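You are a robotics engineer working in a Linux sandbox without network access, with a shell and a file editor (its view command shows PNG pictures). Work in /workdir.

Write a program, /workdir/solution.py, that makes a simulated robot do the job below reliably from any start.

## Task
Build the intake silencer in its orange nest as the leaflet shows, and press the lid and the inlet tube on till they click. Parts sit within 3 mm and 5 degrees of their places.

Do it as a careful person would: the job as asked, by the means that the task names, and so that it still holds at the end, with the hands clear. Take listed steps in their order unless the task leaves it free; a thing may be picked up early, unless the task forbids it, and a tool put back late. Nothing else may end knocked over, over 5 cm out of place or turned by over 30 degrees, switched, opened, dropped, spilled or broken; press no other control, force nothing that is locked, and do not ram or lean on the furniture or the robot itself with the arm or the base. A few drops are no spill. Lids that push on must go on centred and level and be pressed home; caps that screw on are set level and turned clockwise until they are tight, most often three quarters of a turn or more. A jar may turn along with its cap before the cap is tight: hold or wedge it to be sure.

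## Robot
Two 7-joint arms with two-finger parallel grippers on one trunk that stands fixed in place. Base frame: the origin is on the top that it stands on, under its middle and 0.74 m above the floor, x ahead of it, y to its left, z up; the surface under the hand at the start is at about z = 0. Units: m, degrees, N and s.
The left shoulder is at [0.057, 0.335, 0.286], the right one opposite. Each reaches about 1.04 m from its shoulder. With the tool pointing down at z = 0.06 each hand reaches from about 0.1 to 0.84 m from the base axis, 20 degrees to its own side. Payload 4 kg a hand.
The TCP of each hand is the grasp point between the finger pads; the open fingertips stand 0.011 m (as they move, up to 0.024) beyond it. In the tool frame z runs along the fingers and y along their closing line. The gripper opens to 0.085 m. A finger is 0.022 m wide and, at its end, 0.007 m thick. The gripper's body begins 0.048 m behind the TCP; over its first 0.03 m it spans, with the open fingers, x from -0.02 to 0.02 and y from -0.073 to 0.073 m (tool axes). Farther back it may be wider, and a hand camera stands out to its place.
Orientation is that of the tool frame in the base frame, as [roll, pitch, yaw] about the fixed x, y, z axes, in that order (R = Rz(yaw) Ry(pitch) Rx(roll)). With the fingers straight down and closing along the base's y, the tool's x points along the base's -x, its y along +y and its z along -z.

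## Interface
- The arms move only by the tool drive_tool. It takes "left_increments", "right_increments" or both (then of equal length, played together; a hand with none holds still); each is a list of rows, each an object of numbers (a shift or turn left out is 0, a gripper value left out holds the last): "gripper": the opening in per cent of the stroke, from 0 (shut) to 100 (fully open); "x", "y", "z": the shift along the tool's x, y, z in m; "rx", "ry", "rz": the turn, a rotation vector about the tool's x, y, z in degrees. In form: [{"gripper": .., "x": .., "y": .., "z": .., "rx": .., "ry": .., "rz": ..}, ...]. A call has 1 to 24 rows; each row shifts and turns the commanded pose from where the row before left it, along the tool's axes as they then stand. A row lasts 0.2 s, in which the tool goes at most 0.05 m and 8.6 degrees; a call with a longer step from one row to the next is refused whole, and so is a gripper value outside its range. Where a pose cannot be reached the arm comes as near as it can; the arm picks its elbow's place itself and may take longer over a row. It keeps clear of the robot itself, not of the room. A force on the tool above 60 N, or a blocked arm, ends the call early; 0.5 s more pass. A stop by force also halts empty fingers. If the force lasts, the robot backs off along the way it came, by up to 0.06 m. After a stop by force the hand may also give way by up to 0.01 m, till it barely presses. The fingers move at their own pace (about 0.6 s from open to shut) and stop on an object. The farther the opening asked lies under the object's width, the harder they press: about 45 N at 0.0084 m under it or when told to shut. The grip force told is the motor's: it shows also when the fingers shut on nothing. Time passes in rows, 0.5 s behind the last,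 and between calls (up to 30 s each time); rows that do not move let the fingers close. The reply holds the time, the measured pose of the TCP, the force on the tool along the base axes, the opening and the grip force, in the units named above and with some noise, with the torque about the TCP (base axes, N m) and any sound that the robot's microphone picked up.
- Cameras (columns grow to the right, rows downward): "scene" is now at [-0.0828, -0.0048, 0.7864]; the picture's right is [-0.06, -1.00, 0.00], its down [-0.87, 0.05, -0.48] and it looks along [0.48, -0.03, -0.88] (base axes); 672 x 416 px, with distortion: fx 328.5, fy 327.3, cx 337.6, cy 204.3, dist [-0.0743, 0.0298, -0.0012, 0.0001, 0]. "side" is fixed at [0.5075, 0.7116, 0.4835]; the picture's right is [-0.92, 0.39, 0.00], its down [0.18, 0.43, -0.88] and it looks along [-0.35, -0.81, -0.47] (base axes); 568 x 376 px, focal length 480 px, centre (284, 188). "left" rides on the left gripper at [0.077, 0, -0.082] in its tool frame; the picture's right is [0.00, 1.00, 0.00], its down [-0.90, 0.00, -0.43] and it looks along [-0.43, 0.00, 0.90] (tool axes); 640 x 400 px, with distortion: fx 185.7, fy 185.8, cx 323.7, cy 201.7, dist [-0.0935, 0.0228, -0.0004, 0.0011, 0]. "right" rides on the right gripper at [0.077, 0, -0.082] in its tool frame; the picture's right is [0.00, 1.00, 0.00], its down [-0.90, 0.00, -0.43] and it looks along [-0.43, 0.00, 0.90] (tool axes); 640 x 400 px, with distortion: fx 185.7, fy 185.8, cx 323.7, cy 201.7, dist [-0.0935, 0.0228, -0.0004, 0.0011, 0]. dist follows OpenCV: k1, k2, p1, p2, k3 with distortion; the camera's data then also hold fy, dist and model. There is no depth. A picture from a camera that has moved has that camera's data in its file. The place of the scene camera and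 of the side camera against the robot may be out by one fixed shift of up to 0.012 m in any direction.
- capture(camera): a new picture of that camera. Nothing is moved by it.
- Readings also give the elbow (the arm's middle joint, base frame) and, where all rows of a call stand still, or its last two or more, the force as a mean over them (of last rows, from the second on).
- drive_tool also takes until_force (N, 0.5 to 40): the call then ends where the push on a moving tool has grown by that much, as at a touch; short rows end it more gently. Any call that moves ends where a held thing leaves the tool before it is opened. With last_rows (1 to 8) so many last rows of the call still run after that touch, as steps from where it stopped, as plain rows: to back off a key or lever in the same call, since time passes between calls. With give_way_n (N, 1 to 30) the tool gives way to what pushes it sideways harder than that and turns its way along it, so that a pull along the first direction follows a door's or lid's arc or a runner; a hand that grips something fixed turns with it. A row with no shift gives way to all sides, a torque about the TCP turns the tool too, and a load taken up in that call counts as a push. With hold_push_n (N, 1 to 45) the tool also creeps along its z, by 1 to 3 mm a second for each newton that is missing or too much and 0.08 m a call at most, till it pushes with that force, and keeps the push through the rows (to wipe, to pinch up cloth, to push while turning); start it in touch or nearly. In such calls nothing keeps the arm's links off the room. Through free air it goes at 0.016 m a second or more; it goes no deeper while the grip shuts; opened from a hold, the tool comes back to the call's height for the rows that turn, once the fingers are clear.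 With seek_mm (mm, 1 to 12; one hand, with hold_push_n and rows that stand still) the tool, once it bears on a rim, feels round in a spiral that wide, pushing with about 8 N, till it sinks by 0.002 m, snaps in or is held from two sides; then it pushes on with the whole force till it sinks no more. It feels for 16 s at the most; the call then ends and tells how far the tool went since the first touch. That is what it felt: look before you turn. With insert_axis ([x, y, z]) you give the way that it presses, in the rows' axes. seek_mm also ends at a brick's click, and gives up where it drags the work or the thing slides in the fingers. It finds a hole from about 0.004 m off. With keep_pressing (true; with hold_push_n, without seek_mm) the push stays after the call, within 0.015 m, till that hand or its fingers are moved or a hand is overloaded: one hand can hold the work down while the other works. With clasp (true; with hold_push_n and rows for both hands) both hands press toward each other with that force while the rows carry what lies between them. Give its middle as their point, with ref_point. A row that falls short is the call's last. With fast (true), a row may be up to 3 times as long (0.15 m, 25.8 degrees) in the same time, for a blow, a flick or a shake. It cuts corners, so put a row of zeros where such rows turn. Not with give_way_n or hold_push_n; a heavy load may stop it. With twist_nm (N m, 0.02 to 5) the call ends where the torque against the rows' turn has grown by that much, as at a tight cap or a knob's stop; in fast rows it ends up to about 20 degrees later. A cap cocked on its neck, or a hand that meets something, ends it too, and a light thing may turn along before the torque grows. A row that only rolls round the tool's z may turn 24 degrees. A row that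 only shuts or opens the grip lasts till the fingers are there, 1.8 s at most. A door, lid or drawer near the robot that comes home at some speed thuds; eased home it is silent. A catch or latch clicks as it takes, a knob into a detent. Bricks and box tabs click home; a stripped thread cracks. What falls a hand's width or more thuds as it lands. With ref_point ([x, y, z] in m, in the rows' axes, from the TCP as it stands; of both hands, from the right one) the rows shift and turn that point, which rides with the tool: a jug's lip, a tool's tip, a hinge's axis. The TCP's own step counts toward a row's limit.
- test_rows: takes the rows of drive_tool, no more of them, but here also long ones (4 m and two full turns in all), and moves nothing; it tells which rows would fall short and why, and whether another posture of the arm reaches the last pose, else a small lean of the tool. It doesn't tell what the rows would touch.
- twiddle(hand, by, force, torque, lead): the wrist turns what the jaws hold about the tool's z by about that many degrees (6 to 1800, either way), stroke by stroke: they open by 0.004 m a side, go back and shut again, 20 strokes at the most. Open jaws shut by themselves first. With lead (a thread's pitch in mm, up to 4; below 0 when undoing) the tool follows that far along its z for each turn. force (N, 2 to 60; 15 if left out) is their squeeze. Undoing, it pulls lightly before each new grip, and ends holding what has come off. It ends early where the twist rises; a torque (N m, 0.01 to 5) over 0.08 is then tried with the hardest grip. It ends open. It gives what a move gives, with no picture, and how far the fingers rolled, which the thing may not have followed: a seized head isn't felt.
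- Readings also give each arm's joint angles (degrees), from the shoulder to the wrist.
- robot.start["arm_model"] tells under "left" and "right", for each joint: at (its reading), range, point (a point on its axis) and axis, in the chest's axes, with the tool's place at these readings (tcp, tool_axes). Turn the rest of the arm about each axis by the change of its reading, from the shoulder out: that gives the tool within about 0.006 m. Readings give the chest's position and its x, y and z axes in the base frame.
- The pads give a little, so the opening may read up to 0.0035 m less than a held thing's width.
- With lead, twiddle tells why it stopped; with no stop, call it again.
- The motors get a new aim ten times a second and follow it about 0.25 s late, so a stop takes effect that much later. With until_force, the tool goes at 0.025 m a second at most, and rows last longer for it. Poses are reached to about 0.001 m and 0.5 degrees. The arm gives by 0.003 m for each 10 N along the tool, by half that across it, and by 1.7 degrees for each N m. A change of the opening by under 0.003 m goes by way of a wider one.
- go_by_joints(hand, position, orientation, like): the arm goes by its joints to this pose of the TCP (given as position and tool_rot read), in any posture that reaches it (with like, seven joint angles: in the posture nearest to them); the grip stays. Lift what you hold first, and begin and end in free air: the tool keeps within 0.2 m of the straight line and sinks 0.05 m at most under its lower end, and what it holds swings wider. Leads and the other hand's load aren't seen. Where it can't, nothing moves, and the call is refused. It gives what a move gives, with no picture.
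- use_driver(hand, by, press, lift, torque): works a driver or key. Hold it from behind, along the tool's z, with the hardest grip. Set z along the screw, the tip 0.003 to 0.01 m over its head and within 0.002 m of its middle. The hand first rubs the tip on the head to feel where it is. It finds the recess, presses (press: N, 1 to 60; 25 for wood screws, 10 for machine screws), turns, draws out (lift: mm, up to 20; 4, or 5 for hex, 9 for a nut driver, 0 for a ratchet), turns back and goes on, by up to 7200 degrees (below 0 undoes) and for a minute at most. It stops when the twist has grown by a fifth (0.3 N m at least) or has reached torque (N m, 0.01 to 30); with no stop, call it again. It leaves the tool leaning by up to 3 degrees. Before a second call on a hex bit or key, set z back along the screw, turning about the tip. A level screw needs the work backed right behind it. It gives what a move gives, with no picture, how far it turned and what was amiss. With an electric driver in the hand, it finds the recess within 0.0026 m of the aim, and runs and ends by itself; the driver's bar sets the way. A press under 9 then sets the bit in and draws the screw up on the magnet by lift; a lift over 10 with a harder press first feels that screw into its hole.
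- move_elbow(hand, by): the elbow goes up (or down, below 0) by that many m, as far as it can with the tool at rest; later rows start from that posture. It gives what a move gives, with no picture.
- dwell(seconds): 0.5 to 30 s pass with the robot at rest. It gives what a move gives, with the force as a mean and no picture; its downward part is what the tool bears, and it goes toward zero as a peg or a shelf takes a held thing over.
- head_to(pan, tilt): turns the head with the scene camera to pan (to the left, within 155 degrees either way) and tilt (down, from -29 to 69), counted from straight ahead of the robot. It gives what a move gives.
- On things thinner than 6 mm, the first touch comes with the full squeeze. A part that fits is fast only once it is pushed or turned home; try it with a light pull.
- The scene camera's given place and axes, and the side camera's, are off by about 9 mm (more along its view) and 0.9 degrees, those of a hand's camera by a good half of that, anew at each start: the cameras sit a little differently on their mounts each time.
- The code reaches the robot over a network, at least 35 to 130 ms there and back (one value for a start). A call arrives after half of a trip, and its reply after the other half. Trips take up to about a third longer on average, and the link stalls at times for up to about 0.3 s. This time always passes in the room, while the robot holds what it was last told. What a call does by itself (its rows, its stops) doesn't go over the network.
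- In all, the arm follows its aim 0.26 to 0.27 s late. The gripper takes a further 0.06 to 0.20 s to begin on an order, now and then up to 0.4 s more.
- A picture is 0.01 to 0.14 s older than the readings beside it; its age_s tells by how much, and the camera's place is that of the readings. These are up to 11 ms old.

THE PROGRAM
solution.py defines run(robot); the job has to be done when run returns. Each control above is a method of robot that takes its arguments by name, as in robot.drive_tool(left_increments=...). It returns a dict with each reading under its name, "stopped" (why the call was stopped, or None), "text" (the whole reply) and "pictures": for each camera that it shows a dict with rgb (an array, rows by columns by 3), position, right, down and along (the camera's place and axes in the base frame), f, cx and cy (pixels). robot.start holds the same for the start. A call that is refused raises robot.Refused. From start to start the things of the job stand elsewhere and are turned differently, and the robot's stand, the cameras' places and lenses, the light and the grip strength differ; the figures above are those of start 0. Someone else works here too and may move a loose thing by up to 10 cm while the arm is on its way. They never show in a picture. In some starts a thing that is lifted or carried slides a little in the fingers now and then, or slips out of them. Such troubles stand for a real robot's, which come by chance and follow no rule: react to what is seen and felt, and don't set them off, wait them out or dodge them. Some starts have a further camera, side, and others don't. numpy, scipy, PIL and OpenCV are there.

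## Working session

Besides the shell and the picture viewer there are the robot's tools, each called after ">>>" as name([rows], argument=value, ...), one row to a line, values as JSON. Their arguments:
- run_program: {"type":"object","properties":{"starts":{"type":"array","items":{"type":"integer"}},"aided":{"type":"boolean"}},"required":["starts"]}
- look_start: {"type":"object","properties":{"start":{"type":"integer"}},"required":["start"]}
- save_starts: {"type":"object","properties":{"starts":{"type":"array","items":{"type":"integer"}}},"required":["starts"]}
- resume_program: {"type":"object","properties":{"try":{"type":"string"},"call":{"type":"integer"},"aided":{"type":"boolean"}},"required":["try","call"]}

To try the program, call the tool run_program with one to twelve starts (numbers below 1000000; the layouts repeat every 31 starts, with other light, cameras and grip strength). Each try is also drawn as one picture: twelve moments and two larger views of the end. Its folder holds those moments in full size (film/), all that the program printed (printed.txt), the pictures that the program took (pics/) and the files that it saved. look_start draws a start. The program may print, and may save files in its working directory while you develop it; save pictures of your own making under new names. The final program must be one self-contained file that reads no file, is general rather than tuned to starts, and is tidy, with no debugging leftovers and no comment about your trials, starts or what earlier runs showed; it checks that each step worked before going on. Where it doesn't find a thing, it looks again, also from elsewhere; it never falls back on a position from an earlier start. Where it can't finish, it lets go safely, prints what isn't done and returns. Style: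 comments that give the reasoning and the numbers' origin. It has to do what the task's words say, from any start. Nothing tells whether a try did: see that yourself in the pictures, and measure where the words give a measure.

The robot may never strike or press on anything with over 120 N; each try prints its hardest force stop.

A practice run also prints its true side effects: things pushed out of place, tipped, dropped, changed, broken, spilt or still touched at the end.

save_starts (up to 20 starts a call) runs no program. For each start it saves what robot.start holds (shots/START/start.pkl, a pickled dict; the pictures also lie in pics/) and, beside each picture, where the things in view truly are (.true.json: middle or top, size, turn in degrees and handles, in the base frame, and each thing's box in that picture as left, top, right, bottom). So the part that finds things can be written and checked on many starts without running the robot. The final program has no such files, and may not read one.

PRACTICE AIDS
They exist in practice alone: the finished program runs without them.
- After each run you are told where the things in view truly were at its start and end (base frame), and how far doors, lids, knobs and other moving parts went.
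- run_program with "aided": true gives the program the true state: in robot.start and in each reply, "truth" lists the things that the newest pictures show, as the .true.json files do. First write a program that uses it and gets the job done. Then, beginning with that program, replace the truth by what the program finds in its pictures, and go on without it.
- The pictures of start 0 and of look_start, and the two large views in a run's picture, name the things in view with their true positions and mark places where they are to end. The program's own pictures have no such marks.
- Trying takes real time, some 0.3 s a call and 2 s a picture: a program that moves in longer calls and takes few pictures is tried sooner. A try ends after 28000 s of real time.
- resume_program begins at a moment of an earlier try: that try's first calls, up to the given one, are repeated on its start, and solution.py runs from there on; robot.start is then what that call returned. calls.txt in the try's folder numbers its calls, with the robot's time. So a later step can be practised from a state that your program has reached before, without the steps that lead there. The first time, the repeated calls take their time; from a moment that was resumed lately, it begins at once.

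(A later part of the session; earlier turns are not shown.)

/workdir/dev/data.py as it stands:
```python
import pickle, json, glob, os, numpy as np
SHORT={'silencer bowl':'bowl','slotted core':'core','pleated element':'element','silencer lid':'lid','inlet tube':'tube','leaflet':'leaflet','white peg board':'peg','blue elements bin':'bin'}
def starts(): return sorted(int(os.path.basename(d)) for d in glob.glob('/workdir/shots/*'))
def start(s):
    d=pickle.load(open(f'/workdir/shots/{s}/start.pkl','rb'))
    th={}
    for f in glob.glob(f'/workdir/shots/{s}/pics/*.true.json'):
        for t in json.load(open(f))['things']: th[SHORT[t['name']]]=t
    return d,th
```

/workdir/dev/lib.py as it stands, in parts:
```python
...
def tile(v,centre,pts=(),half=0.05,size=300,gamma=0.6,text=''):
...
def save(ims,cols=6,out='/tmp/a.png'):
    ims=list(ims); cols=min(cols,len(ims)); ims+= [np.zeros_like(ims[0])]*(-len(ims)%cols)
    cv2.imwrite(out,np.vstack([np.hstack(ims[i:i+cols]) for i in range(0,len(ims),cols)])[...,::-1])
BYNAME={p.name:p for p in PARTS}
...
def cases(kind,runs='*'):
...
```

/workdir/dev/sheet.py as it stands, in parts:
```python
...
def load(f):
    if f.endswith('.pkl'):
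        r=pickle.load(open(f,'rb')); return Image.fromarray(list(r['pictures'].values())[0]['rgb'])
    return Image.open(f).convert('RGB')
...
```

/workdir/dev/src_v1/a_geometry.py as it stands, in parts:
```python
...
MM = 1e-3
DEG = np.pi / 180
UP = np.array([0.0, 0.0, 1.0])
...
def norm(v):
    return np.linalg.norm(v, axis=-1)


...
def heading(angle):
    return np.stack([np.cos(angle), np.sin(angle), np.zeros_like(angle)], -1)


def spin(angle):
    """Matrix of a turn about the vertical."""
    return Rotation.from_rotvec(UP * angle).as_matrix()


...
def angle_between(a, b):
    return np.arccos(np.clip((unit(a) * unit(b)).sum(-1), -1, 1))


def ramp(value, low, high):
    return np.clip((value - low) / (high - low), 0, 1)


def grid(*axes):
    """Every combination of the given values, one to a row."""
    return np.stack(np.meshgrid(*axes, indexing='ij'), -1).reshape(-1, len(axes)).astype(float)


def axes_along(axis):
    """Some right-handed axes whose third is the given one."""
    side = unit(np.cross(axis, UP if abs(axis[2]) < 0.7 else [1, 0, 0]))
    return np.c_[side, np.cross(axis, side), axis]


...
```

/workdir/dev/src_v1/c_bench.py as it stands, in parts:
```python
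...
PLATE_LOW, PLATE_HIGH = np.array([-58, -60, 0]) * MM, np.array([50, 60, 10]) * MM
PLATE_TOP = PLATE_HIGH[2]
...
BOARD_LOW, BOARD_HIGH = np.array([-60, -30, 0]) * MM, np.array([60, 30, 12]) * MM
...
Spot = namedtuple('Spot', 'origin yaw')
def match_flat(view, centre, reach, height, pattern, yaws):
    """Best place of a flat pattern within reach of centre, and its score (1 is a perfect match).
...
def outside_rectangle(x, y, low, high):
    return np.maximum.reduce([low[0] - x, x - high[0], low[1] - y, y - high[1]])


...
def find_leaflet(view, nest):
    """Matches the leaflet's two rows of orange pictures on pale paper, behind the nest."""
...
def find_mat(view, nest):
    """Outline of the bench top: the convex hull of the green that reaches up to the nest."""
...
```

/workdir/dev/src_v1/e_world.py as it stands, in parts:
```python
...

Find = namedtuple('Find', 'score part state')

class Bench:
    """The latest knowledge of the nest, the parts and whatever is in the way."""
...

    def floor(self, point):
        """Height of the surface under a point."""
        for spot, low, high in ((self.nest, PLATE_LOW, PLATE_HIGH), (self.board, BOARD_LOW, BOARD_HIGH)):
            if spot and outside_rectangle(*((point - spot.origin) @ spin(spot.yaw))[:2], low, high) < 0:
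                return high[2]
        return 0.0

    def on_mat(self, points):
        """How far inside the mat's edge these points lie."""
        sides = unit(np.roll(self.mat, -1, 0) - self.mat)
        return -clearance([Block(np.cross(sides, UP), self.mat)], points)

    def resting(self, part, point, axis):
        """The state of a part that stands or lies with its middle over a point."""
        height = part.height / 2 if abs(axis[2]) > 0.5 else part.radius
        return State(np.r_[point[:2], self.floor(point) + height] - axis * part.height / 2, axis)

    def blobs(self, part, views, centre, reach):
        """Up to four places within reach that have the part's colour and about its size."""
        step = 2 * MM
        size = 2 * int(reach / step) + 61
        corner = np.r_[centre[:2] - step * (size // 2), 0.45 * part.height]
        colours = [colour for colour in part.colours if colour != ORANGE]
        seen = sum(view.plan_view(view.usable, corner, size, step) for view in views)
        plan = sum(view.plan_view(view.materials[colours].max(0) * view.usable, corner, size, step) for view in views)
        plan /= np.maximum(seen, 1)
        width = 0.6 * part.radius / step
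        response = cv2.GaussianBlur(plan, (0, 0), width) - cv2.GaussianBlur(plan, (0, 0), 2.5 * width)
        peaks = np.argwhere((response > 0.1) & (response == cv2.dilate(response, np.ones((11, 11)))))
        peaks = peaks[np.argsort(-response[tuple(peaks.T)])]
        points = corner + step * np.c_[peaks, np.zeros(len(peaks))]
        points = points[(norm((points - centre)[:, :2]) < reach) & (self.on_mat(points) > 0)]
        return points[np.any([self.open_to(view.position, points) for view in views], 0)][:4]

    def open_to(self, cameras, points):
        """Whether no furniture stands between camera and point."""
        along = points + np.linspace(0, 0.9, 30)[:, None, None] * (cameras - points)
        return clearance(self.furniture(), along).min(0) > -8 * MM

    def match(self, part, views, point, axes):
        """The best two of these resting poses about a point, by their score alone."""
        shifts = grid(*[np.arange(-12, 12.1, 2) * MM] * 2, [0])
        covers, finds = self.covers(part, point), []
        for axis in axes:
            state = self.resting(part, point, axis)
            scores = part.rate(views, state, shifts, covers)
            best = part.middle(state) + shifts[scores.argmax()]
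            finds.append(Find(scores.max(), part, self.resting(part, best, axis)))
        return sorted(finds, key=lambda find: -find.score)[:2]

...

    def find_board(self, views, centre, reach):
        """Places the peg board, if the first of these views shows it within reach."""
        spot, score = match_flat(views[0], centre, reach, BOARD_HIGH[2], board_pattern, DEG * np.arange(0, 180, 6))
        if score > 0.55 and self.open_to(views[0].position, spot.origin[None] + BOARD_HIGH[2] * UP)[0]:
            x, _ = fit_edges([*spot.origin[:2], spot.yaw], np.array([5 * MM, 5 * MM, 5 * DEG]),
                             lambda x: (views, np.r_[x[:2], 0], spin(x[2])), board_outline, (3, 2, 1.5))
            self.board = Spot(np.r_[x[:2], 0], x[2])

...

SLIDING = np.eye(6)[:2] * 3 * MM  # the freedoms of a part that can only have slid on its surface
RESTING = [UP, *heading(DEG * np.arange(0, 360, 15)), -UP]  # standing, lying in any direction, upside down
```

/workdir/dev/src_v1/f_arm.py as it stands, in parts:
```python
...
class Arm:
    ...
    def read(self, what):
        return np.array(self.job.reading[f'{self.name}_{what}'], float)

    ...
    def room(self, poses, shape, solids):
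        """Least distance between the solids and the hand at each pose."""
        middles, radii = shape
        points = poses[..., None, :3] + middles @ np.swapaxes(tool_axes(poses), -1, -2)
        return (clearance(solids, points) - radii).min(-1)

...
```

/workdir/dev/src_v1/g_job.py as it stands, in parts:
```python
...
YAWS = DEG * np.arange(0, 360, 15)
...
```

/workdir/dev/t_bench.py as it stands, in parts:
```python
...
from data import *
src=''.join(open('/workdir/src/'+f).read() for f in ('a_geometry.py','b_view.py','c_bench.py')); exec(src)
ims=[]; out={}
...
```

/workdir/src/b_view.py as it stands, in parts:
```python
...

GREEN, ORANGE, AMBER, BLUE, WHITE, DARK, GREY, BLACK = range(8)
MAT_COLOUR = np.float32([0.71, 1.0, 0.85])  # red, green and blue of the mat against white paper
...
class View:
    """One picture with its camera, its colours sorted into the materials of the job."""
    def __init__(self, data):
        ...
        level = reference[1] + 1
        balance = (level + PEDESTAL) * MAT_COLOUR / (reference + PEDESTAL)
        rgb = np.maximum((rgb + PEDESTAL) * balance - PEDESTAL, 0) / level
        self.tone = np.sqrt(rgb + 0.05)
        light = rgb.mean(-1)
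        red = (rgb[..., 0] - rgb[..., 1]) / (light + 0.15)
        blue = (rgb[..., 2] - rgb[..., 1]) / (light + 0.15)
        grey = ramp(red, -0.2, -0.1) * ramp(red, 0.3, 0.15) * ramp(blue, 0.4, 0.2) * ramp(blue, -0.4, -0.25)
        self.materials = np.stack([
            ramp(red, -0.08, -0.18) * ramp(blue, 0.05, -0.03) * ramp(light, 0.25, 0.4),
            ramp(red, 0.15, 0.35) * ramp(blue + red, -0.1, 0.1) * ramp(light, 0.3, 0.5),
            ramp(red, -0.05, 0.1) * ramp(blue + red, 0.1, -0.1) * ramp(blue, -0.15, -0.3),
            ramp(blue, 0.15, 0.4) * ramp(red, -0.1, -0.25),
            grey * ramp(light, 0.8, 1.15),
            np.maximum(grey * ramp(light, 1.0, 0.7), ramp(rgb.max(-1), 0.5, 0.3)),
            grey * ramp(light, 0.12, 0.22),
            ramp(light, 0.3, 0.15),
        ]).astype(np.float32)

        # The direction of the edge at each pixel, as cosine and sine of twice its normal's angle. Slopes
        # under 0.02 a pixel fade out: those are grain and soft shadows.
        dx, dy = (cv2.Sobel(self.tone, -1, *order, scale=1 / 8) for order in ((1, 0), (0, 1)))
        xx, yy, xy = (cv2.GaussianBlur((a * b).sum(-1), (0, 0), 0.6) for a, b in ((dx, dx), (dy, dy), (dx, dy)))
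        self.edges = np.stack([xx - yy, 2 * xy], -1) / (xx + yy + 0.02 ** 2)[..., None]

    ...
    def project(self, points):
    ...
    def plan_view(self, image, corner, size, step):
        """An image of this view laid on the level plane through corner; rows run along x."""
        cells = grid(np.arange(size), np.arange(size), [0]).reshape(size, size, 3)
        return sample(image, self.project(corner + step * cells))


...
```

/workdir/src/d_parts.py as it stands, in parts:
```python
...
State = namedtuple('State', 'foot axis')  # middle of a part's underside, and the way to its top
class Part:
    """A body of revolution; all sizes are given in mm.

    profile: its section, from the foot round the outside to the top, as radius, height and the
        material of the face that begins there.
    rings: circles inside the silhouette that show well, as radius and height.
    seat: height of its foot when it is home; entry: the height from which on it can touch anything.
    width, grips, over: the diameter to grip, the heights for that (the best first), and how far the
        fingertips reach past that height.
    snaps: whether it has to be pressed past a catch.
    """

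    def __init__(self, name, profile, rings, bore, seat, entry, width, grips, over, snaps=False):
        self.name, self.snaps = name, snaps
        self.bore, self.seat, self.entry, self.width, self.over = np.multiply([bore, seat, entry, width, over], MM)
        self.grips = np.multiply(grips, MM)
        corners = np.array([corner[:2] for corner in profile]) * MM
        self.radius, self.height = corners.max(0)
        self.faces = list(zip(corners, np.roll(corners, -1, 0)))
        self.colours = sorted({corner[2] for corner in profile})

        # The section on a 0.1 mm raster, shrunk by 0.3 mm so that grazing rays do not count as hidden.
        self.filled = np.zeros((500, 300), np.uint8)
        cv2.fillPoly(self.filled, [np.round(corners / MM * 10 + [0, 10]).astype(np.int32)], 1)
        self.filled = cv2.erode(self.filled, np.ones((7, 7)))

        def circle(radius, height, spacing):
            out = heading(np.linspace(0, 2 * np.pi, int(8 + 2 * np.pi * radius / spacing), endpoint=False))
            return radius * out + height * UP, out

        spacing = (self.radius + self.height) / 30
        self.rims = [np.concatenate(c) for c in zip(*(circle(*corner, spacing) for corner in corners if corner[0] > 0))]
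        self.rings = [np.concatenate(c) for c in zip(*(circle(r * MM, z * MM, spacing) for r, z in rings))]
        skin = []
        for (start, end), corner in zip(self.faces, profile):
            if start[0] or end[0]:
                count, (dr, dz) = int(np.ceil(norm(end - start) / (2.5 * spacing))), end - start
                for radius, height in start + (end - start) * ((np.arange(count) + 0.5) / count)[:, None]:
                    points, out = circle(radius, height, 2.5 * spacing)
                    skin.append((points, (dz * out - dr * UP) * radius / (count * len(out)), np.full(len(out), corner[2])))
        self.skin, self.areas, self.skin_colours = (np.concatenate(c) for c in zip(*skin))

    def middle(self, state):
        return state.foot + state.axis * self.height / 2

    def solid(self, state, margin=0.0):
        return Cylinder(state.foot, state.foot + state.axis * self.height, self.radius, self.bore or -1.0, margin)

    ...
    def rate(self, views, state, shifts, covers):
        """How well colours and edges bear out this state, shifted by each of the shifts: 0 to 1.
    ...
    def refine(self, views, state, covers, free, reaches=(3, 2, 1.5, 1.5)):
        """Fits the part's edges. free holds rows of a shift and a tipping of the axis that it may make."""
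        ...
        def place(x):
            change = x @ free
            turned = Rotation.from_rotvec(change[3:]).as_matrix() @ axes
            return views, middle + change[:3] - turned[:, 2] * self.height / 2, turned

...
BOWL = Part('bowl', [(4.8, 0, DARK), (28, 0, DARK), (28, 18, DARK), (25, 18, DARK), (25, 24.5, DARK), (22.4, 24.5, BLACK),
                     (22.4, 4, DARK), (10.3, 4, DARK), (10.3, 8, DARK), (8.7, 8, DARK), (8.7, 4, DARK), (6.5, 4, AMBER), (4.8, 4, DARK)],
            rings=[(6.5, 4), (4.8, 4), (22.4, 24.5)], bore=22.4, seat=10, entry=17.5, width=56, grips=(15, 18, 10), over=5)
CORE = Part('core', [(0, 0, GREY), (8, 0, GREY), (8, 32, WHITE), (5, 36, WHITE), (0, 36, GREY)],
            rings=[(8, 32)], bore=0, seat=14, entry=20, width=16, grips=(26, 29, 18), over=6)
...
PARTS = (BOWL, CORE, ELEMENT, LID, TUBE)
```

```bash
cd /workdir; cat > dev/ed.py <<'EOF'
def sub(f,a,b):
    f='/workdir/src/'+f; s=open(f).read(); assert s.count(a)==1,(f,a,s.count(a)); open(f,'w').write(s.replace(a,b))
def span(f,a,b,new):
    f='/workdir/src/'+f; s=open(f).read(); assert s.count(a)==1,(f,a,s.count(a)); i=s.index(a); j=s.index(b,i) if b else len(s); open(f,'w').write(s[:i]+new+s[j:])
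EOF
python3 - <<'EOF'
exec(open('/workdir/dev/ed.py').read())
sub('b_view.py',"GREEN, ORANGE, AMBER, BLUE, WHITE, DARK, GREY, BLACK = range(8)","GREEN, ORANGE, AMBER, BRASS, BLUE, WHITE, GREY, DARK, BLACK = range(9)")
span('b_view.py',"        self.materials = np.stack([","        # The direction","""        orange = ramp(red, 0.15, 0.35) * ramp(blue + red, -0.1, 0.1) * ramp(light, 0.3, 0.5)
        amber = ramp(red, -0.05, 0.1) * ramp(blue + red, 0.1, -0.1) * ramp(blue, -0.15, -0.3)
        self.materials = np.stack([
            ramp(red, -0.08, -0.18) * ramp(blue, 0.05, -0.03) * ramp(light, 0.25, 0.4),
            orange,
            amber,
            ramp(red - blue, 0.1, 0.35),  # brass mirrors what is round it: any warm colour will do
            ramp(blue, 0.15, 0.4) * ramp(red, -0.1, -0.25),
            grey * ramp(light, 0.8, 1.15),
            grey * ramp(light, 0.12, 0.22),
            np.maximum(grey * ramp(light, 1.15, 0.8), ramp(rgb.max(-1), 0.5, 0.3)),
            ramp(light, 0.3, 0.15),
        ]).astype(np.float32)

""")
f='d_parts.py'
sub(f,"(6.5, 4, AMBER)","(6.5, 4, BRASS)")
sub(f,"def __init__(self, name, profile, rings, bore,","def __init__(self, name, colour, profile, rings, bore,")
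sub(f,"self.name, self.snaps = name, snaps","self.name, self.colour, self.snaps = name, colour, snaps")
sub(f,"    profile: its section","    colour: the material that it is first spotted by.\n    profile: its section")
for n,c in (('bowl','BLACK'),('core','WHITE'),('element','AMBER'),('lid','DARK'),('tube','BLUE')): sub(f,f"Part('{n}', [",f"Part('{n}', {c}, [")
f='e_world.py'
span(f,"    def floor(self, point):","    def on_mat",'''    def floor(self, point):
        """Height of the surface under a point; in the nest that is the next part's seat."""
        if 0 < len(self.seated) < len(PARTS) and norm((point - self.nest.origin)[:2]) < BOWL.bore:
            return PARTS[len(self.seated)].seat
        for spot, low, high in ((self.nest, PLATE_LOW, PLATE_HIGH), (self.board, BOARD_LOW, BOARD_HIGH)):
            if spot and outside_rectangle(*((point - spot.origin) @ spin(spot.yaw))[:2], low, high) < 0:
                return high[2]
        return 0.0

''')
span(f,"    def blobs(","    def open_to",'''    def blobs(self, part, views, centre, reach):
        """Up to four places within reach that have the part's colour and about its size."""
        step = 2 * MM
        size = 2 * int(reach / step) + 61
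        corner = np.r_[centre[:2] - step * (size // 2), 0.6 * part.height]
        seen = sum(view.plan_view(view.usable, corner, size, step) for view in views)
        plan = sum(view.plan_view(view.materials[part.colour] * view.usable, corner, size, step) for view in views)
        plan /= np.maximum(seen, 1)
        width = 0.6 * part.radius / step
        response = cv2.GaussianBlur(plan, (0, 0), width) - cv2.GaussianBlur(plan, (0, 0), 2.5 * width)
        peaks = np.argwhere((response > 0.06) & (response == cv2.dilate(response, np.ones((11, 11)))))
        peaks = peaks[np.argsort(-response[tuple(peaks.T)])]
        points = corner + step * np.c_[peaks, np.zeros(len(peaks))]
        points = points[(norm((points - centre)[:, :2]) < reach) & (self.on_mat(points) > 0)]
        return points[np.any([self.open_to(view.position, points) for view in views], 0)][:4]

    def blind_spots(self, part, centre, reach):
        """Where colour does not give a part away: in the dark ring, or white on the board or in the plate's glare."""
        points = [self.nest.origin]
        if part.colour == WHITE:
            points += list(self.nest.origin + grid(*[np.linspace(-0.048, 0.048, 5)] * 2, [0]) @ spin(self.nest.yaw).T)
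            if self.board:
                points += list(self.board.origin + grid(np.linspace(-0.048, 0.048, 5), [-0.02, 0, 0.02], [0]) @ spin(self.board.yaw).T)
        return [point for point in points if norm((point - centre)[:2]) < reach]

''')
span(f,"    def match(","    def find_board",'''    def match(self, part, views, points, axes):
        """The three best resting poses with one of these axes within 12 mm of one of these points."""
        shifts, finds = grid(*[np.arange(-12, 12.1, 2) * MM] * 2, [0]), []
        for point, axis in itertools.product(points, axes):
            state = self.resting(part, point, axis)
            scores = part.rate(views, state, shifts, self.covers(part, part.middle(state)))
            finds.append(Find(scores.max(), part, self.resting(part, part.middle(state) + shifts[scores.argmax()], axis)))
        best = []
        for find in sorted(finds, key=lambda find: -find.score):
            if all(norm(find.state.foot - other.state.foot) > 4 * MM for other in best):
                best.append(find)
        return [find for find in best[:3] if find.score > 0.3]

    def measure(self, part, views, state, free=SLIDING):
        """Fits a part's edges within some freedoms, and scores the result."""
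        covers = self.covers(part, part.middle(state))
        state, fit = part.refine(views, state, covers, free)
        score = np.sqrt(fit * part.rate(views, state, np.zeros((1, 3)), covers)[0])
        return Find(score * (1 - 0.1 * (state.axis[2] < -0.5)), part, state)  # upside down is the rarer case

    def search(self, part, views, centre, reach, any_pose):
        """Measured poses of a part: upright, and if that is not convincing, fallen or propped up as well."""
        blobs = self.blobs(part, views, centre, reach)
        rough = self.match(part, views, [*blobs, *self.blind_spots(part, centre, reach)], [UP])
        finds = [self.measure(part, views, find.state) for find in rough]
        if any_pose and max([0] + [find.score for find in finds]) < 0.72:
            rough = self.match(part, views, [*blobs, *(part.middle(find.state) for find in rough[:1])], FALLEN)
            rough += [find._replace(state=part.flipped(find.state)) for find in rough]  # the ends look much alike
            finds += [self.measure(part, views, find.state) for find in rough]
            for find in sorted(finds, key=lambda find: -find.score)[:4]:
                propped = self.measure(part, views, self.measure(part, views, find.state, FREE).state, FREE)
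                if part.lowest(propped.state) > -2 * MM:
                    finds.append(propped._replace(score=propped.score - 0.06))  # more freedom always fits better
        return finds

    def identify(self, views, centre, reach, wanted=None):
        """The best account of the loose parts within reach, no two of them in one place."""
        finds = [find for part in PARTS if part not in self.seated
                 for find in self.search(part, views, centre, reach, part is wanted)]
        return apart(finds)

    def glimpse(self, view):
        """Rough places of the loose parts in a distant view, the likeliest first."""
        centre, reach = self.nest.origin, 0.55
        finds = [find for part in PARTS if part not in self.seated for find in self.match(
            part, [view], [*self.blobs(part, [view], centre, reach), *self.blind_spots(part, centre, reach)], [UP])]
        return sorted(finds, key=lambda find: -find.score)

''')
span(f,"SLIDING = np.eye",None,'''def apart(finds):
    """The best find of each part, as far as they leave each other room."""
    chosen = {}
    for find in sorted(finds, key=lambda find: -find.score):
        if find.part not in chosen and all(
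                norm(find.part.middle(find.state) - other.part.middle(other.state)) > 0.7 * (find.part.radius + other.part.radius)
                for other in chosen.values()):
            chosen[find.part] = find
    return chosen


''')
sub(f,"Find = namedtuple","""# Freedoms of a fit: each row is a shift and a turn, as large as the error to be expected.
SLIDING = np.diag([3 * MM, 3 * MM, 0, 0, 0, 5 * DEG])[[0, 1, 5]]
FREE = np.diag([5 * MM] * 3 + [10 * DEG] * 3)
FALLEN = [*heading(DEG * np.arange(0, 180, 15)), -UP]  # axes of a part on its side or on its head

Find = namedtuple""")
sub('d_parts.py',"    def solid(","""    def flipped(self, state):
        return State(state.foot + state.axis * self.height, -state.axis)

    def lowest(self, state):
        return (state.foot + self.rims[0] @ axes_along(state.axis).T)[:, 2].min()

    def solid(""")
EOF
cat > dev/t_close.py <<'EOF'
exec(open('/workdir/dev/lib.py').read())
done={}; T=0;N=0
half=int(sys.argv[1]); runs=sys.argv[2] if len(sys.argv)>2 else '*'
for i,(c,b,vs) in enumerate(cases('close',runs)):
    loose=[p for p in PARTS if p.name in c['truth'] and p not in b.seated]
    wanted=None if len(vs)>2 else BYNAME[c['wanted']] if c.get('wanted') else min(loose,key=lambda p:norm((c['truth'][p.name]['centre']-c['centre'])[:2]))
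    key=(c['run'],wanted and tuple(c['truth'][wanted.name]['centre']),tuple(np.round(c['centre'][:2]/.02)))
    done[key]=done.get(key,0)+1
    if done[key]>2 or i%2!=half: continue
    t0=time.process_time(); r=b.identify(vs,c['centre'],.13,wanted); T+=time.process_time()-t0; N+=1
    out=[]
    for p in PARTS:
        t=c['truth'].get(p.name); f=r.get(p)
        if p in b.seated: continue
        near=t and norm((t['centre']-c['centre'])[:2]); w='*'*(p is wanted)
        if f and t and norm(p.middle(f.state)-t['centre'])<.004 and abs(angle_between(f.state.axis,UP)/DEG-t['tilt'])<8: out.append(f'{w}{p.name} {f.score:.2f} e{norm(p.middle(f.state)-t["centre"])/MM:.1f}'+(f' t{t["tilt"]}'*(t['tilt']>3)))
        else:
            if f and f.score>.4: out.append(f'FALSE {w}{p.name} {f.score:.2f} {np.round(p.middle(f.state)/MM)} t{angle_between(f.state.axis,UP)/DEG:.0f}')
            if t and near<.12: out.append(f'MISS {w}{p.name} d{near/MM:.0f} {t["centre"]} t{t["tilt"]}')
    print(c['tag'],f'{time.process_time()-t0:.0f}s','; '.join(out),flush=True)
print(T/N)
EOF
export OMP_NUM_THREADS=1 OPENBLAS_NUM_THREADS=1; python3 dev/t_close.py 0 > /tmp/o0 2>&1 & python3 dev/t_close.py 1 > /tmp/o1 2>&1; wait; sort /tmp/o0 /tmp/o1
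```

```text
010:1#135 5s *bowl 0.69 e0.9; core 0.91 e0.7; MISS tube d74 [0.325, -0.074, 0.023] t0
010:1#147 1s *lid 0.76 e1.1
010:1#158 1s FALSE core 0.56 [ 346. -155.   30.] t0; *lid 0.81 e0.9
010:1#169 1s 
010:1#176 1s *core 0.81 e0.8
010:1#183 1s *element 0.77 e0.8
010:1#190 5s *element 0.81 e0.9
010:1#197 0s 
010:1#20 3s bowl 0.66 e1.0; core 0.84 e0.3; tube 0.68 e0.4
010:1#207 1s *lid 0.76 e0.9; tube 0.71 e0.4
010:1#214 3s core 0.76 e1.0; *tube 0.54 e2.3
010:1#221 0s 
010:1#228 0s 
010:1#237 1s 
010:1#244 0s 
010:1#253 0s 
010:1#260 0s *lid 0.80 e0.9
010:1#269 4s *lid 0.62 e2.3
010:1#276 1s 
010:1#35 5s bowl 0.82 e0.8; core 0.83 e1.0; tube 0.78 e0.5
010:1#42 2s *bowl 0.83 e0.8; core 0.81 e0.9; tube 0.72 e0.6
010:1#53 2s bowl 0.38 e3.6; *core 0.81 e0.9; tube 0.69 e0.6
010:1#63 2s *bowl 0.83 e0.9; core 0.80 e0.5
010:1#93 1s *bowl 0.76 e0.8; core 0.73 e1.1; tube 0.54 e2.1
010:1#99 1s *bowl 0.77 e0.8; core 0.72 e1.2; tube 0.56 e2.3
011:0#109 1s *core 0.85 e0.6; MISS element d69 [0.306, 0.197, 0.016] t0
011:0#192 1s *core 0.87 e0.9; element 0.32 e2.9
011:0#20 4s bowl 0.82 e1.3; core 0.82 e0.7
011:0#217 1s *core 0.84 e1.1; element 0.44 e1.4
011:0#245 1s *core 0.83 e0.4; element 0.47 e1.1
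011:0#35 4s bowl 0.80 e0.8; core 0.82 e0.5
011:0#42 3s *bowl 0.81 e0.9; FALSE core 0.40 [343. -97.  30.] t0
011:0#53 7s MISS *bowl d53 [0.398, 0.019, 0.013] t0
011:0#59 2s *bowl 0.73 e0.9; FALSE core 0.40 [343. -92.  30.] t0
011:0#98 1s *core 0.85 e0.6; MISS element d69 [0.306, 0.197, 0.016] t0
011:2#19 3s core 0.84 e0.3; element 0.85 e0.9
011:2#34 4s core 0.85 e0.5; element 0.79 e1.0
011:2#41 1s *bowl 0.89 e0.8
011:2#77 2s *core 0.73 e0.3; element 0.77 e0.8; FALSE lid 0.46 [561.  29.  32.] t0; MISS lid d58 [0.718, -0.008, 0.019] t0
011:2#88 2s *core 0.75 e0.2; element 0.77 e0.8; lid 0.76 e1.0
011:23#120 4s *core 0.68 e0.2 t90
011:23#143 3s *core 0.68 e0.8 t90
011:23#183 4s *element 0.70 e0.9
011:23#20 4s tube 0.76 e0.3
011:23#224 0s *lid 0.75 e0.8
011:23#265 0s *tube 0.78 e0.6
011:23#35 4s element 0.79 e1.2; tube 0.77 e1.1
011:23#42 1s *bowl 0.85 e1.3
011:23#53 1s *bowl 0.72 e0.8
011:23#59 1s *bowl 0.89 e0.9
011:23#81 7s FALSE *bowl 0.48 [374. 263.  12.] t180; MISS *bowl d105 [0.374, 0.266, 0.013] t0
011:23#87 1s *bowl 0.85 e1.0
011:24#106 1s *bowl 0.85 e1.5
011:24#143 4s *core 0.67 e1.3 t90
011:24#149 4s *core 0.75 e1.3 t90
011:24#178 4s *core 0.74 e0.9 t90
011:24#20 6s core 0.79 e0.6; element 0.85 e1.4; tube 0.67 e0.4
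011:24#214 5s *element 0.72 e0.6; FALSE lid 0.41 [228. -56.  32.] t0
011:24#253 1s *lid 0.80 e1.2; tube 0.71 e1.0
011:24#292 0s *tube 0.77 e0.5
011:24#35 6s core 0.88 e0.7; element 0.87 e1.2; tube 0.71 e0.4
011:24#42 3s *core 0.81 e1.0; element 0.85 e1.3; tube 0.75 e0.3
011:24#67 1s *bowl 0.84 e1.5
011:26#113 4s FALSE *core 0.49 [395. -95.  30.] t0; MISS *core d60 [0.442, -0.125, 0.008] t90; tube 0.70 e0.9
011:26#119 4s *core 0.64 e0.5 t90; tube 0.66 e1.1
011:26#149 2s *core 0.71 e0.3 t90; tube 0.82 e1.1
011:26#179 0s *core 0.79 e0.1; tube 0.74 e1.1
011:26#20 3s element 0.83 e0.9
011:26#218 5s *element 0.72 e1.2
011:26#253 4s *element 0.73 e1.0
011:26#289 5s *lid 0.65 e1.2
011:26#300 0s *lid 0.83 e1.1
011:26#306 0s *lid 0.74 e1.1
011:26#342 4s FALSE *lid 0.43 [153. 142.  18.] t0; MISS *lid d2 [0.154, 0.143, 0.037] t0
011:26#35 4s element 0.84 e1.3
011:26#383 0s *tube 0.79 e1.5
011:26#42 1s *bowl 0.82 e0.8
011:26#80 4s *core 0.68 e1.0; tube 0.58 e0.8
011:26#91 1s *core 0.73 e0.7; tube 0.67 e0.9
011:28#20 3s 
011:28#35 3s 
011:28#44 1s *bowl 0.84 e0.8; tube 0.77 e0.7
011:28#84 1s *core 0.87 e0.0
011:28#95 1s *core 0.83 e0.1
2.1998411319523807
2.362836188666667
```

```bash
cd /workdir; python3 - <<'EOF'
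exec(open('/workdir/dev/ed.py').read())
sub('b_view.py',"WHITE, GREY, DARK, BLACK = range(9)","WHITE, GREY, DARK, BLACK, SLOTTED = range(10)")
sub('b_view.py',"""            ramp(light, 0.3, 0.15),
""","""            ramp(light, 0.3, 0.15),
            cv2.dilate(ramp(1 - light / (cv2.morphologyEx(light, cv2.MORPH_CLOSE, patch) + 1e-6), 0.05, 0.2), patch),
""")
sub('b_view.py',"        self.materials = np.stack([","        patch = np.ones((5, 5))  # wider than a slot of the core, and as wide as the rib between two\n        self.materials = np.stack([")
sub('d_parts.py',"[(0, 0, GREY), (8, 0, GREY), (8, 32, WHITE), (5, 36, WHITE), (0, 36, GREY)]","[(0, 0, WHITE), (8, 0, GREY), (8, 8, SLOTTED), (8, 28, GREY), (8, 32, WHITE), (5, 36, WHITE), (0, 36, WHITE)]")
f='e_world.py'
sub(f,"""        plan = sum(view.plan_view(view.materials[part.colour] * view.usable, corner, size, step) for view in views)
""","""        plan = sum(view.plan_view(self.loose_colour(part, view), corner, size, step) for view in views)
""")
sub(f,"    def blobs(",'''    def slabs(self):
        """The nest's plate and the peg board, each as its spot and two corners."""
        return [(self.nest, PLATE_LOW, PLATE_HIGH)] + [(self.board, BOARD_LOW, BOARD_HIGH)] * bool(self.board)

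    def loose_colour(self, part, view):
        """Where a view shows the part's colour, leaving out the white of the board and of the plate's glare."""
        image = view.materials[part.colour] * view.usable
        for spot, low, high in self.slabs() * (part.colour == WHITE):
            pixels = view.project(spot.origin + grid(*np.linspace(low - 2 * MM, high + MM, 4).T) @ spin(spot.yaw).T)
            cv2.fillConvexPoly(image, cv2.convexHull(pixels.astype(np.int32)), 0)
        return image

    def blobs(''')
sub(f,"""        for spot, low, high in ((self.nest, PLATE_LOW, PLATE_HIGH), (self.board, BOARD_LOW, BOARD_HIGH)):
            if spot and outside""","""        for spot, low, high in self.slabs():
            if outside""")
span(f,"    def blind_spots","    def open_to",'''    def blind_spots(self, part, centre, reach):
        """Where colour does not give a part away: in the dark ring, or white on the board or the plate."""
        points = [self.nest.origin]
        for spot, low, high in self.slabs() * (part.colour == WHITE):
            across = [np.linspace(a + 0.01, b - 0.01, int((b - a) / 0.022) + 1) for a, b in zip(low[:2], high[:2])]
            points += list(spot.origin + grid(*across, [0]) @ spin(spot.yaw).T)
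        return [point for point in points if norm((point - centre)[:2]) < reach]

''')
span(f,"    def search(","    def identify",'''    def search(self, part, views, centre, reach, any_pose):
        """Measured poses of a part: upright, and until one is convincing, fallen or propped up as well."""
        blobs, blind, finds = list(self.blobs(part, views, centre, reach)), self.blind_spots(part, centre, reach), []
        for points, axes in [(blobs + blind, [UP])] + [(blobs, FALLEN), (blind, FALLEN)] * any_pose:
            rough = [find.state for find in self.match(part, views, points, axes)]
            measured = [self.measure(part, views, state) for state in rough + [*map(part.flipped, rough)] * any_pose]
            finds += measured
            for find in sorted(measured, key=lambda find: -find.score)[:3 * any_pose]:
                propped = self.measure(part, views, self.measure(part, views, find.state, FREE).state, FREE)
                if part.lowest(propped.state) > -2 * MM:
                    finds.append(propped._replace(score=propped.score - 0.08))  # more freedom always fits better
            if any(find.score > 0.65 for find in finds):
                break
        return finds

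''')
sub(f,"FALLEN = [*heading(DEG * np.arange(0, 180, 15)), -UP]  # axes of a part on its side or on its head","FALLEN = heading(DEG * np.arange(0, 180, 15))  # axes of a part on its side")
EOF
cat > dev/t_head.py <<'EOF'
exec(open('/workdir/dev/lib.py').read())
import os
bp='/workdir/dev/bench2_%s.pkl'%sys.argv[1]; B=pickle.load(open(bp,'rb')) if os.path.exists(bp) else {}
for s in starts()[int(sys.argv[1])::2]:
    d,th=start(s); v=View(d['pictures']['scene'])
    if s not in B:
        nest,_=match_flat(v,(.42,0),.45,PLATE_TOP,nest_pattern,YAWS); nest,_=match_flat(v,nest.origin,.02,PLATE_TOP,nest_pattern,nest.yaw+DEG*np.arange(-12,13,3))
        b=Bench(nest,find_leaflet(v,nest)[0],find_mat(v,nest)); b.find_board([v],nest.origin,.45); B[s]=(tuple(b.nest),tuple(b.leaflet),b.mat,b.board and tuple(b.board))
    n,l,m,bo=B[s]; b=Bench(Spot(*n),Spot(*l),m); b.board=bo and Spot(*bo)
    t0=time.process_time(); fs=b.glimpse(v); r=apart(fs); out=[]
    for p in PARTS:
        t=th.get(p.name); f=r.get(p); ok=lambda f: t and norm((p.middle(f.state)-t['centre'])[:2])<.03
        wrong=max([0]+[g.score for g in fs if g.part is p and not ok(g)])
        if f and ok(f): out.append(f'{p.name} {f.score:.2f}/{wrong:.2f}')
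        else: out.append(f'MISS {p.name} {max([0]+[g.score for g in fs if g.part is p and ok(g)]):.2f}/{wrong:.2f} {t and t["centre"]} got {f and np.round(p.middle(f.state),2)}')
    print('%4d'%s,f'{time.process_time()-t0:.0f}s','board' if bo else 'NOBOARD','; '.join(out),flush=True)
pickle.dump(B,open(bp,'wb'))
EOF
export OMP_NUM_THREADS=1 OPENBLAS_NUM_THREADS=1; python3 dev/t_head.py 0 > /tmp/o0 2>&1 & python3 dev/t_head.py 1 > /tmp/o1 2>&1; wait; sort /tmp/o0 /tmp/o1;  python3 dev/t_close.py 0 > /tmp/o0 2>&1 & python3 dev/t_close.py 1 > /tmp/o1 2>&1; wait; sort /tmp/o0 /tmp/o1 | grep -E "FALSE|MISS|core|Err" | cut -c1-150
```

```text
   0 2s board bowl 0.79/0.34; core 0.84/0.59; element 0.74/0.00; lid 0.84/0.65; tube 0.79/0.00
   1 2s board bowl 0.76/0.32; core 0.77/0.58; element 0.75/0.30; lid 0.82/0.64; tube 0.83/0.00
   2 2s board bowl 0.62/0.38; MISS core 0.59/0.70 [0.661, 0.003, 0.018] got [0.55 0.1  0.03]; element 0.66/0.00; lid 0.75/0.65; tube 0.79/0.00
   3 1s board bowl 0.83/0.31; core 0.84/0.59; element 0.64/0.00; lid 0.85/0.67; tube 0.79/0.00
   4 1s board bowl 0.79/0.00; core 0.87/0.59; element 0.74/0.00; lid 0.85/0.65; tube 0.81/0.00
   5 1s board bowl 0.79/0.30; core 0.85/0.62; element 0.77/0.00; lid 0.82/0.62; tube 0.80/0.00
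   6 1s board bowl 0.84/0.31; core 0.80/0.60; element 0.77/0.00; lid 0.81/0.64; tube 0.81/0.00
   7 1s board bowl 0.71/0.35; MISS core 0.00/0.66 [0.728, -0.038, 0.018] got [0.64 0.09 0.03]; element 0.63/0.00; lid 0.74/0.61; tube 0.61/0.00
   8 1s board bowl 0.82/0.35; core 0.75/0.61; element 0.69/0.32; lid 0.82/0.60; tube 0.79/0.00
   9 1s board bowl 0.88/0.31; core 0.84/0.61; element 0.77/0.32; lid 0.80/0.65; tube 0.72/0.00
  10 1s board bowl 0.67/0.37; core 0.85/0.57; element 0.75/0.00; lid 0.85/0.64; tube 0.82/0.00
  11 1s board bowl 0.85/0.36; core 0.80/0.62; element 0.79/0.32; lid 0.87/0.66; tube 0.83/0.00
  12 1s board bowl 0.85/0.43; MISS core 0.00/0.76 [0.597, 0.016, 0.018] got [ 0.43 -0.03  0.03]; element 0.77/0.00; MISS lid 0.00/0.74 [0.556, -0.185, 0.019] got [ 0.59 -0.19  0.02]; tube 0.75/0.00
  13 1s board bowl 0.80/0.39; MISS core 0.64/0.75 [0.342, -0.033, 0.028] got [ 0.42 -0.02  0.03]; element 0.72/0.00; lid 0.71/0.61; tube 0.70/0.00
  14 1s board bowl 0.84/0.35; core 0.81/0.63; element 0.79/0.00; lid 0.85/0.68; tube 0.84/0.00
  15 1s board bowl 0.72/0.31; core 0.84/0.67; element 0.76/0.00; lid 0.82/0.65; tube 0.80/0.00
  16 1s board bowl 0.87/0.00; core 0.79/0.59; element 0.76/0.00; lid 0.76/0.67; tube 0.81/0.00
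  17 1s board bowl 0.76/0.00; core 0.86/0.60; element 0.77/0.00; MISS lid 0.00/0.62 [0.052, -0.094, 0.019] got [-0.09 -0.03  0.02]; tube 0.81/0.00
  18 1s board bowl 0.76/0.00; core 0.81/0.63; element 0.70/0.00; lid 0.80/0.65; tube 0.75/0.00
  19 1s board bowl 0.77/0.31; core 0.87/0.66; element 0.81/0.00; lid 0.83/0.65; tube 0.81/0.00
  20 1s board bowl 0.87/0.37; core 0.84/0.58; element 0.72/0.00; lid 0.85/0.63; tube 0.80/0.00
  21 1s board bowl 0.75/0.00; core 0.79/0.60; element 0.74/0.00; lid 0.73/0.64; tube 0.77/0.00
  22 1s board bowl 0.82/0.00; core 0.78/0.60; element 0.75/0.00; lid 0.80/0.63; tube 0.76/0.00
  23 1s board bowl 0.72/0.43; MISS core 0.00/0.61 [0.397, -0.101, 0.008] got [ 0.33 -0.08  0.03]; element 0.59/0.00; lid 0.79/0.52; tube 0.79/0.00
  24 1s board bowl 0.76/0.00; core 0.64/0.59; element 0.73/0.00; lid 0.71/0.63; tube 0.76/0.00
  25 1s board bowl 0.80/0.40; core 0.74/0.73; element 0.70/0.00; lid 0.81/0.57; tube 0.75/0.00
  26 1s board bowl 0.80/0.31; core 0.76/0.62; element 0.71/0.00; lid 0.82/0.63; tube 0.78/0.00
  27 1s board bowl 0.72/0.31; core 0.84/0.62; element 0.76/0.00; lid 0.78/0.64; tube 0.79/0.00
  28 1s board bowl 0.80/0.35; core 0.87/0.57; element 0.80/0.00; lid 0.82/0.66; tube 0.84/0.00
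  29 1s board bowl 0.80/0.30; core 0.84/0.66; element 0.68/0.00; lid 0.82/0.62; tube 0.81/0.00
  30 1s board bowl 0.85/0.00; core 0.72/0.59; element 0.72/0.00; lid 0.79/0.68; tube 0.81/0.00
  31 1s board bowl 0.75/0.35; core 0.84/0.64; element 0.76/0.00; lid 0.84/0.64; tube 0.84/0.00
  32 2s board bowl 0.78/0.36; core 0.82/0.58; element 0.77/0.00; lid 0.86/0.66; tube 0.85/0.00
  33 2s board bowl 0.70/0.30; MISS core 0.67/0.71 [0.661, 0.003, 0.018] got [0.56 0.08 0.03]; element 0.69/0.00; lid 0.76/0.67; tube 0.74/0.00
  38 2s board bowl 0.58/0.37; MISS core 0.00/0.66 [0.728, -0.038, 0.018] got [0.65 0.07 0.03]; element 0.61/0.00; lid 0.77/0.59; tube 0.56/0.00
  43 2s board bowl 0.84/0.33; core 0.71/0.69; element 0.76/0.35; lid 0.73/0.65; tube 0.73/0.00
  44 2s board bowl 0.82/0.00; MISS core 0.64/0.74 [0.342, -0.033, 0.028] got [ 0.39 -0.02  0.03]; element 0.69/0.36; lid 0.62/0.64; tube 0.67/0.00
  54 2s board bowl 0.79/0.31; MISS core 0.00/0.57 [0.397, -0.101, 0.008] got [ 0.34 -0.15  0.03]; element 0.74/0.00; lid 0.83/0.66; tube 0.79/0.00
  55 2s board bowl 0.82/0.00; core 0.80/0.62; element 0.77/0.00; lid 0.82/0.66; tube 0.78/0.00
  56 2s board bowl 0.76/0.43; MISS core 0.69/0.72 [0.408, 0.031, 0.028] got [ 0.39 -0.02  0.03]; element 0.68/0.00; lid 0.78/0.61; tube 0.69/0.00
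  57 1s board bowl 0.82/0.30; core 0.81/0.61; element 0.74/0.00; lid 0.79/0.62; tube 0.82/0.00
  85 2s board bowl 0.83/0.39; MISS core 0.44/0.59 [0.397, -0.101, 0.008] got [ 0.37 -0.14  0.03]; element 0.73/0.00; lid 0.80/0.58; tube 0.78/0.00
  88 2s board bowl 0.83/0.00; core 0.78/0.00; element 0.72/0.00; lid 0.80/0.66; tube 0.80/0.00
 116 2s board bowl 0.80/0.32; MISS core 0.00/0.59 [0.397, -0.101, 0.008] got [ 0.31 -0.09  0.03]; element 0.77/0.00; lid 0.83/0.63; tube 0.82/0.00
 119 2s board bowl 0.78/0.32; core 0.80/0.80; element 0.69/0.00; lid 0.84/0.63; tube 0.79/0.00
1001 2s board bowl 0.79/0.31; core 0.71/0.63; element 0.71/0.00; lid 0.73/0.62; tube 0.65/0.00
1002 2s board bowl 0.74/0.34; core 0.73/0.58; element 0.74/0.00; lid 0.78/0.63; tube 0.80/0.00
1003 2s board bowl 0.84/0.34; core 0.84/0.59; element 0.76/0.00; lid 0.87/0.67; tube 0.87/0.00
1004 2s board bowl 0.79/0.42; core 0.72/0.71; element 0.67/0.00; lid 0.61/0.62; tube 0.66/0.00
1005 2s board bowl 0.75/0.35; MISS core 0.67/0.73 [0.342, -0.033, 0.028] got [ 0.4  -0.04  0.03]; element 0.68/0.00; lid 0.69/0.64; tube 0.70/0.00
1006 2s board bowl 0.80/0.34; core 0.69/0.60; element 0.74/0.32; lid 0.80/0.62; tube 0.78/0.00
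010:1#135 4s *bowl 0.69 e0.9; core 0.87 e0.6; MISS tube d74 [0.325, -0.074, 0.023] t0
010:1#176 1s *core 0.82 e0.8
010:1#20 4s bowl 0.66 e1.0; core 0.81 e0.3; tube 0.68 e0.4
010:1#214 3s core 0.74 e1.0; *tube 0.54 e1.7
010:1#35 5s bowl 0.82 e0.8; core 0.83 e1.1; tube 0.78 e0.5
010:1#42 3s *bowl 0.83 e0.8; core 0.80 e0.9; tube 0.72 e0.6
010:1#53 3s bowl 0.38 e3.6; *core 0.80 e0.9; tube 0.69 e0.6
010:1#63 3s *bowl 0.83 e0.9; core 0.78 e0.5
010:1#93 2s *bowl 0.76 e0.8; core 0.70 e1.1; tube 0.54 e2.1
010:1#99 3s *bowl 0.77 e0.8; core 0.70 e1.2; tube 0.56 e2.3
011:0#109 2s *core 0.84 e0.6; MISS element d69 [0.306, 0.197, 0.016] t0
011:0#192 2s *core 0.86 e0.9; element 0.32 e2.9
011:0#20 4s bowl 0.82 e1.3; core 0.81 e0.7
011:0#217 1s *core 0.82 e1.1; element 0.44 e1.4
011:0#245 1s *core 0.83 e0.4; element 0.47 e1.1
011:0#35 5s bowl 0.80 e0.8; core 0.81 e0.5
011:0#53 11s MISS *bowl d53 [0.398, 0.019, 0.013] t0
011:0#98 2s *core 0.84 e0.6; MISS element d69 [0.306, 0.197, 0.016] t0
011:2#19 4s core 0.84 e0.4; element 0.85 e0.9
011:2#34 4s core 0.85 e0.5; element 0.79 e1.0
011:2#77 2s *core 0.73 e0.2; element 0.77 e0.8; FALSE lid 0.46 [561.  29.  32.] t0; MISS lid d58 [0.718, -0.008, 0.019] t0
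011:2#88 2s *core 0.75 e0.2; element 0.77 e0.8; lid 0.76 e1.0
011:23#120 2s *core 0.66 e0.2 t90
011:23#143 3s *core 0.67 e0.8 t90
011:23#81 7s FALSE *bowl 0.49 [374. 263.  12.] t180; MISS *bowl d105 [0.374, 0.266, 0.013] t0
011:24#143 4s *core 0.67 e1.3 t90
011:24#149 3s *core 0.74 e1.3 t90
011:24#178 3s *core 0.71 e0.9 t90
011:24#20 5s core 0.77 e0.6; element 0.85 e1.4; tube 0.67 e0.4
011:24#214 2s *element 0.71 e0.9; FALSE lid 0.41 [228. -56.  32.] t0
011:24#35 5s core 0.87 e0.8; element 0.87 e1.2; tube 0.71 e0.4
011:24#42 3s *core 0.81 e1.0; element 0.85 e1.3; tube 0.75 e0.3
011:26#113 13s *core 0.59 e2.0 t90; tube 0.70 e0.9
011:26#119 9s *core 0.65 e0.5 t90; tube 0.66 e1.1
011:26#149 2s *core 0.70 e0.4 t90; tube 0.82 e1.1
011:26#179 1s *core 0.79 e0.1; tube 0.74 e1.1
011:26#342 4s FALSE *lid 0.43 [153. 142.  18.] t0; MISS *lid d2 [0.154, 0.143, 0.037] t0
011:26#80 2s *core 0.68 e1.0; tube 0.58 e0.8
011:26#91 2s *core 0.73 e0.7; tube 0.67 e0.9
011:28#84 2s *core 0.86 e0.0
011:28#95 2s *core 0.82 e0.1
```

```bash
cd /workdir; cat > /tmp/v4.py <<'EOF'
exec(open('/workdir/dev/lib.py').read())
ims=[]
for s,n in ((17,'lid'),(12,'lid'),(7,'core'),(23,'core'),(2,'core'),(24,'lid')):
    d,th=start(s); v=View(d['pictures']['scene']); v.rgb=d['pictures']['scene']['rgb']
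    ims.append(tile(v,np.array(th[n]['centre']),half=.15,size=260,text=f'{s}'))
    w=copy.copy(v); w.rgb=255*np.dstack([v.materials[DARK],v.materials[GREEN]*.5,v.materials[WHITE]]); ims.append(tile(w,np.array(th[n]['centre']),half=.15,size=260,gamma=1))
for c,b,vs in cases('close','011_start0'):
    if c['n']==53:
        for v in vs: ims.append(tile(v,np.array(c['truth']['bowl']['centre']),half=.15,size=260,text=c['tag']))
for c,b,vs in cases('close','011_start26'):
    if c['n'] in(80,113):
        for v in vs: ims.append(tile(v,np.array(c['truth']['core']['centre']),half=.06,size=260,text=c['tag']))
save(ims,6)
EOF
python3 /tmp/v4.py
```

```text
(no output)
```

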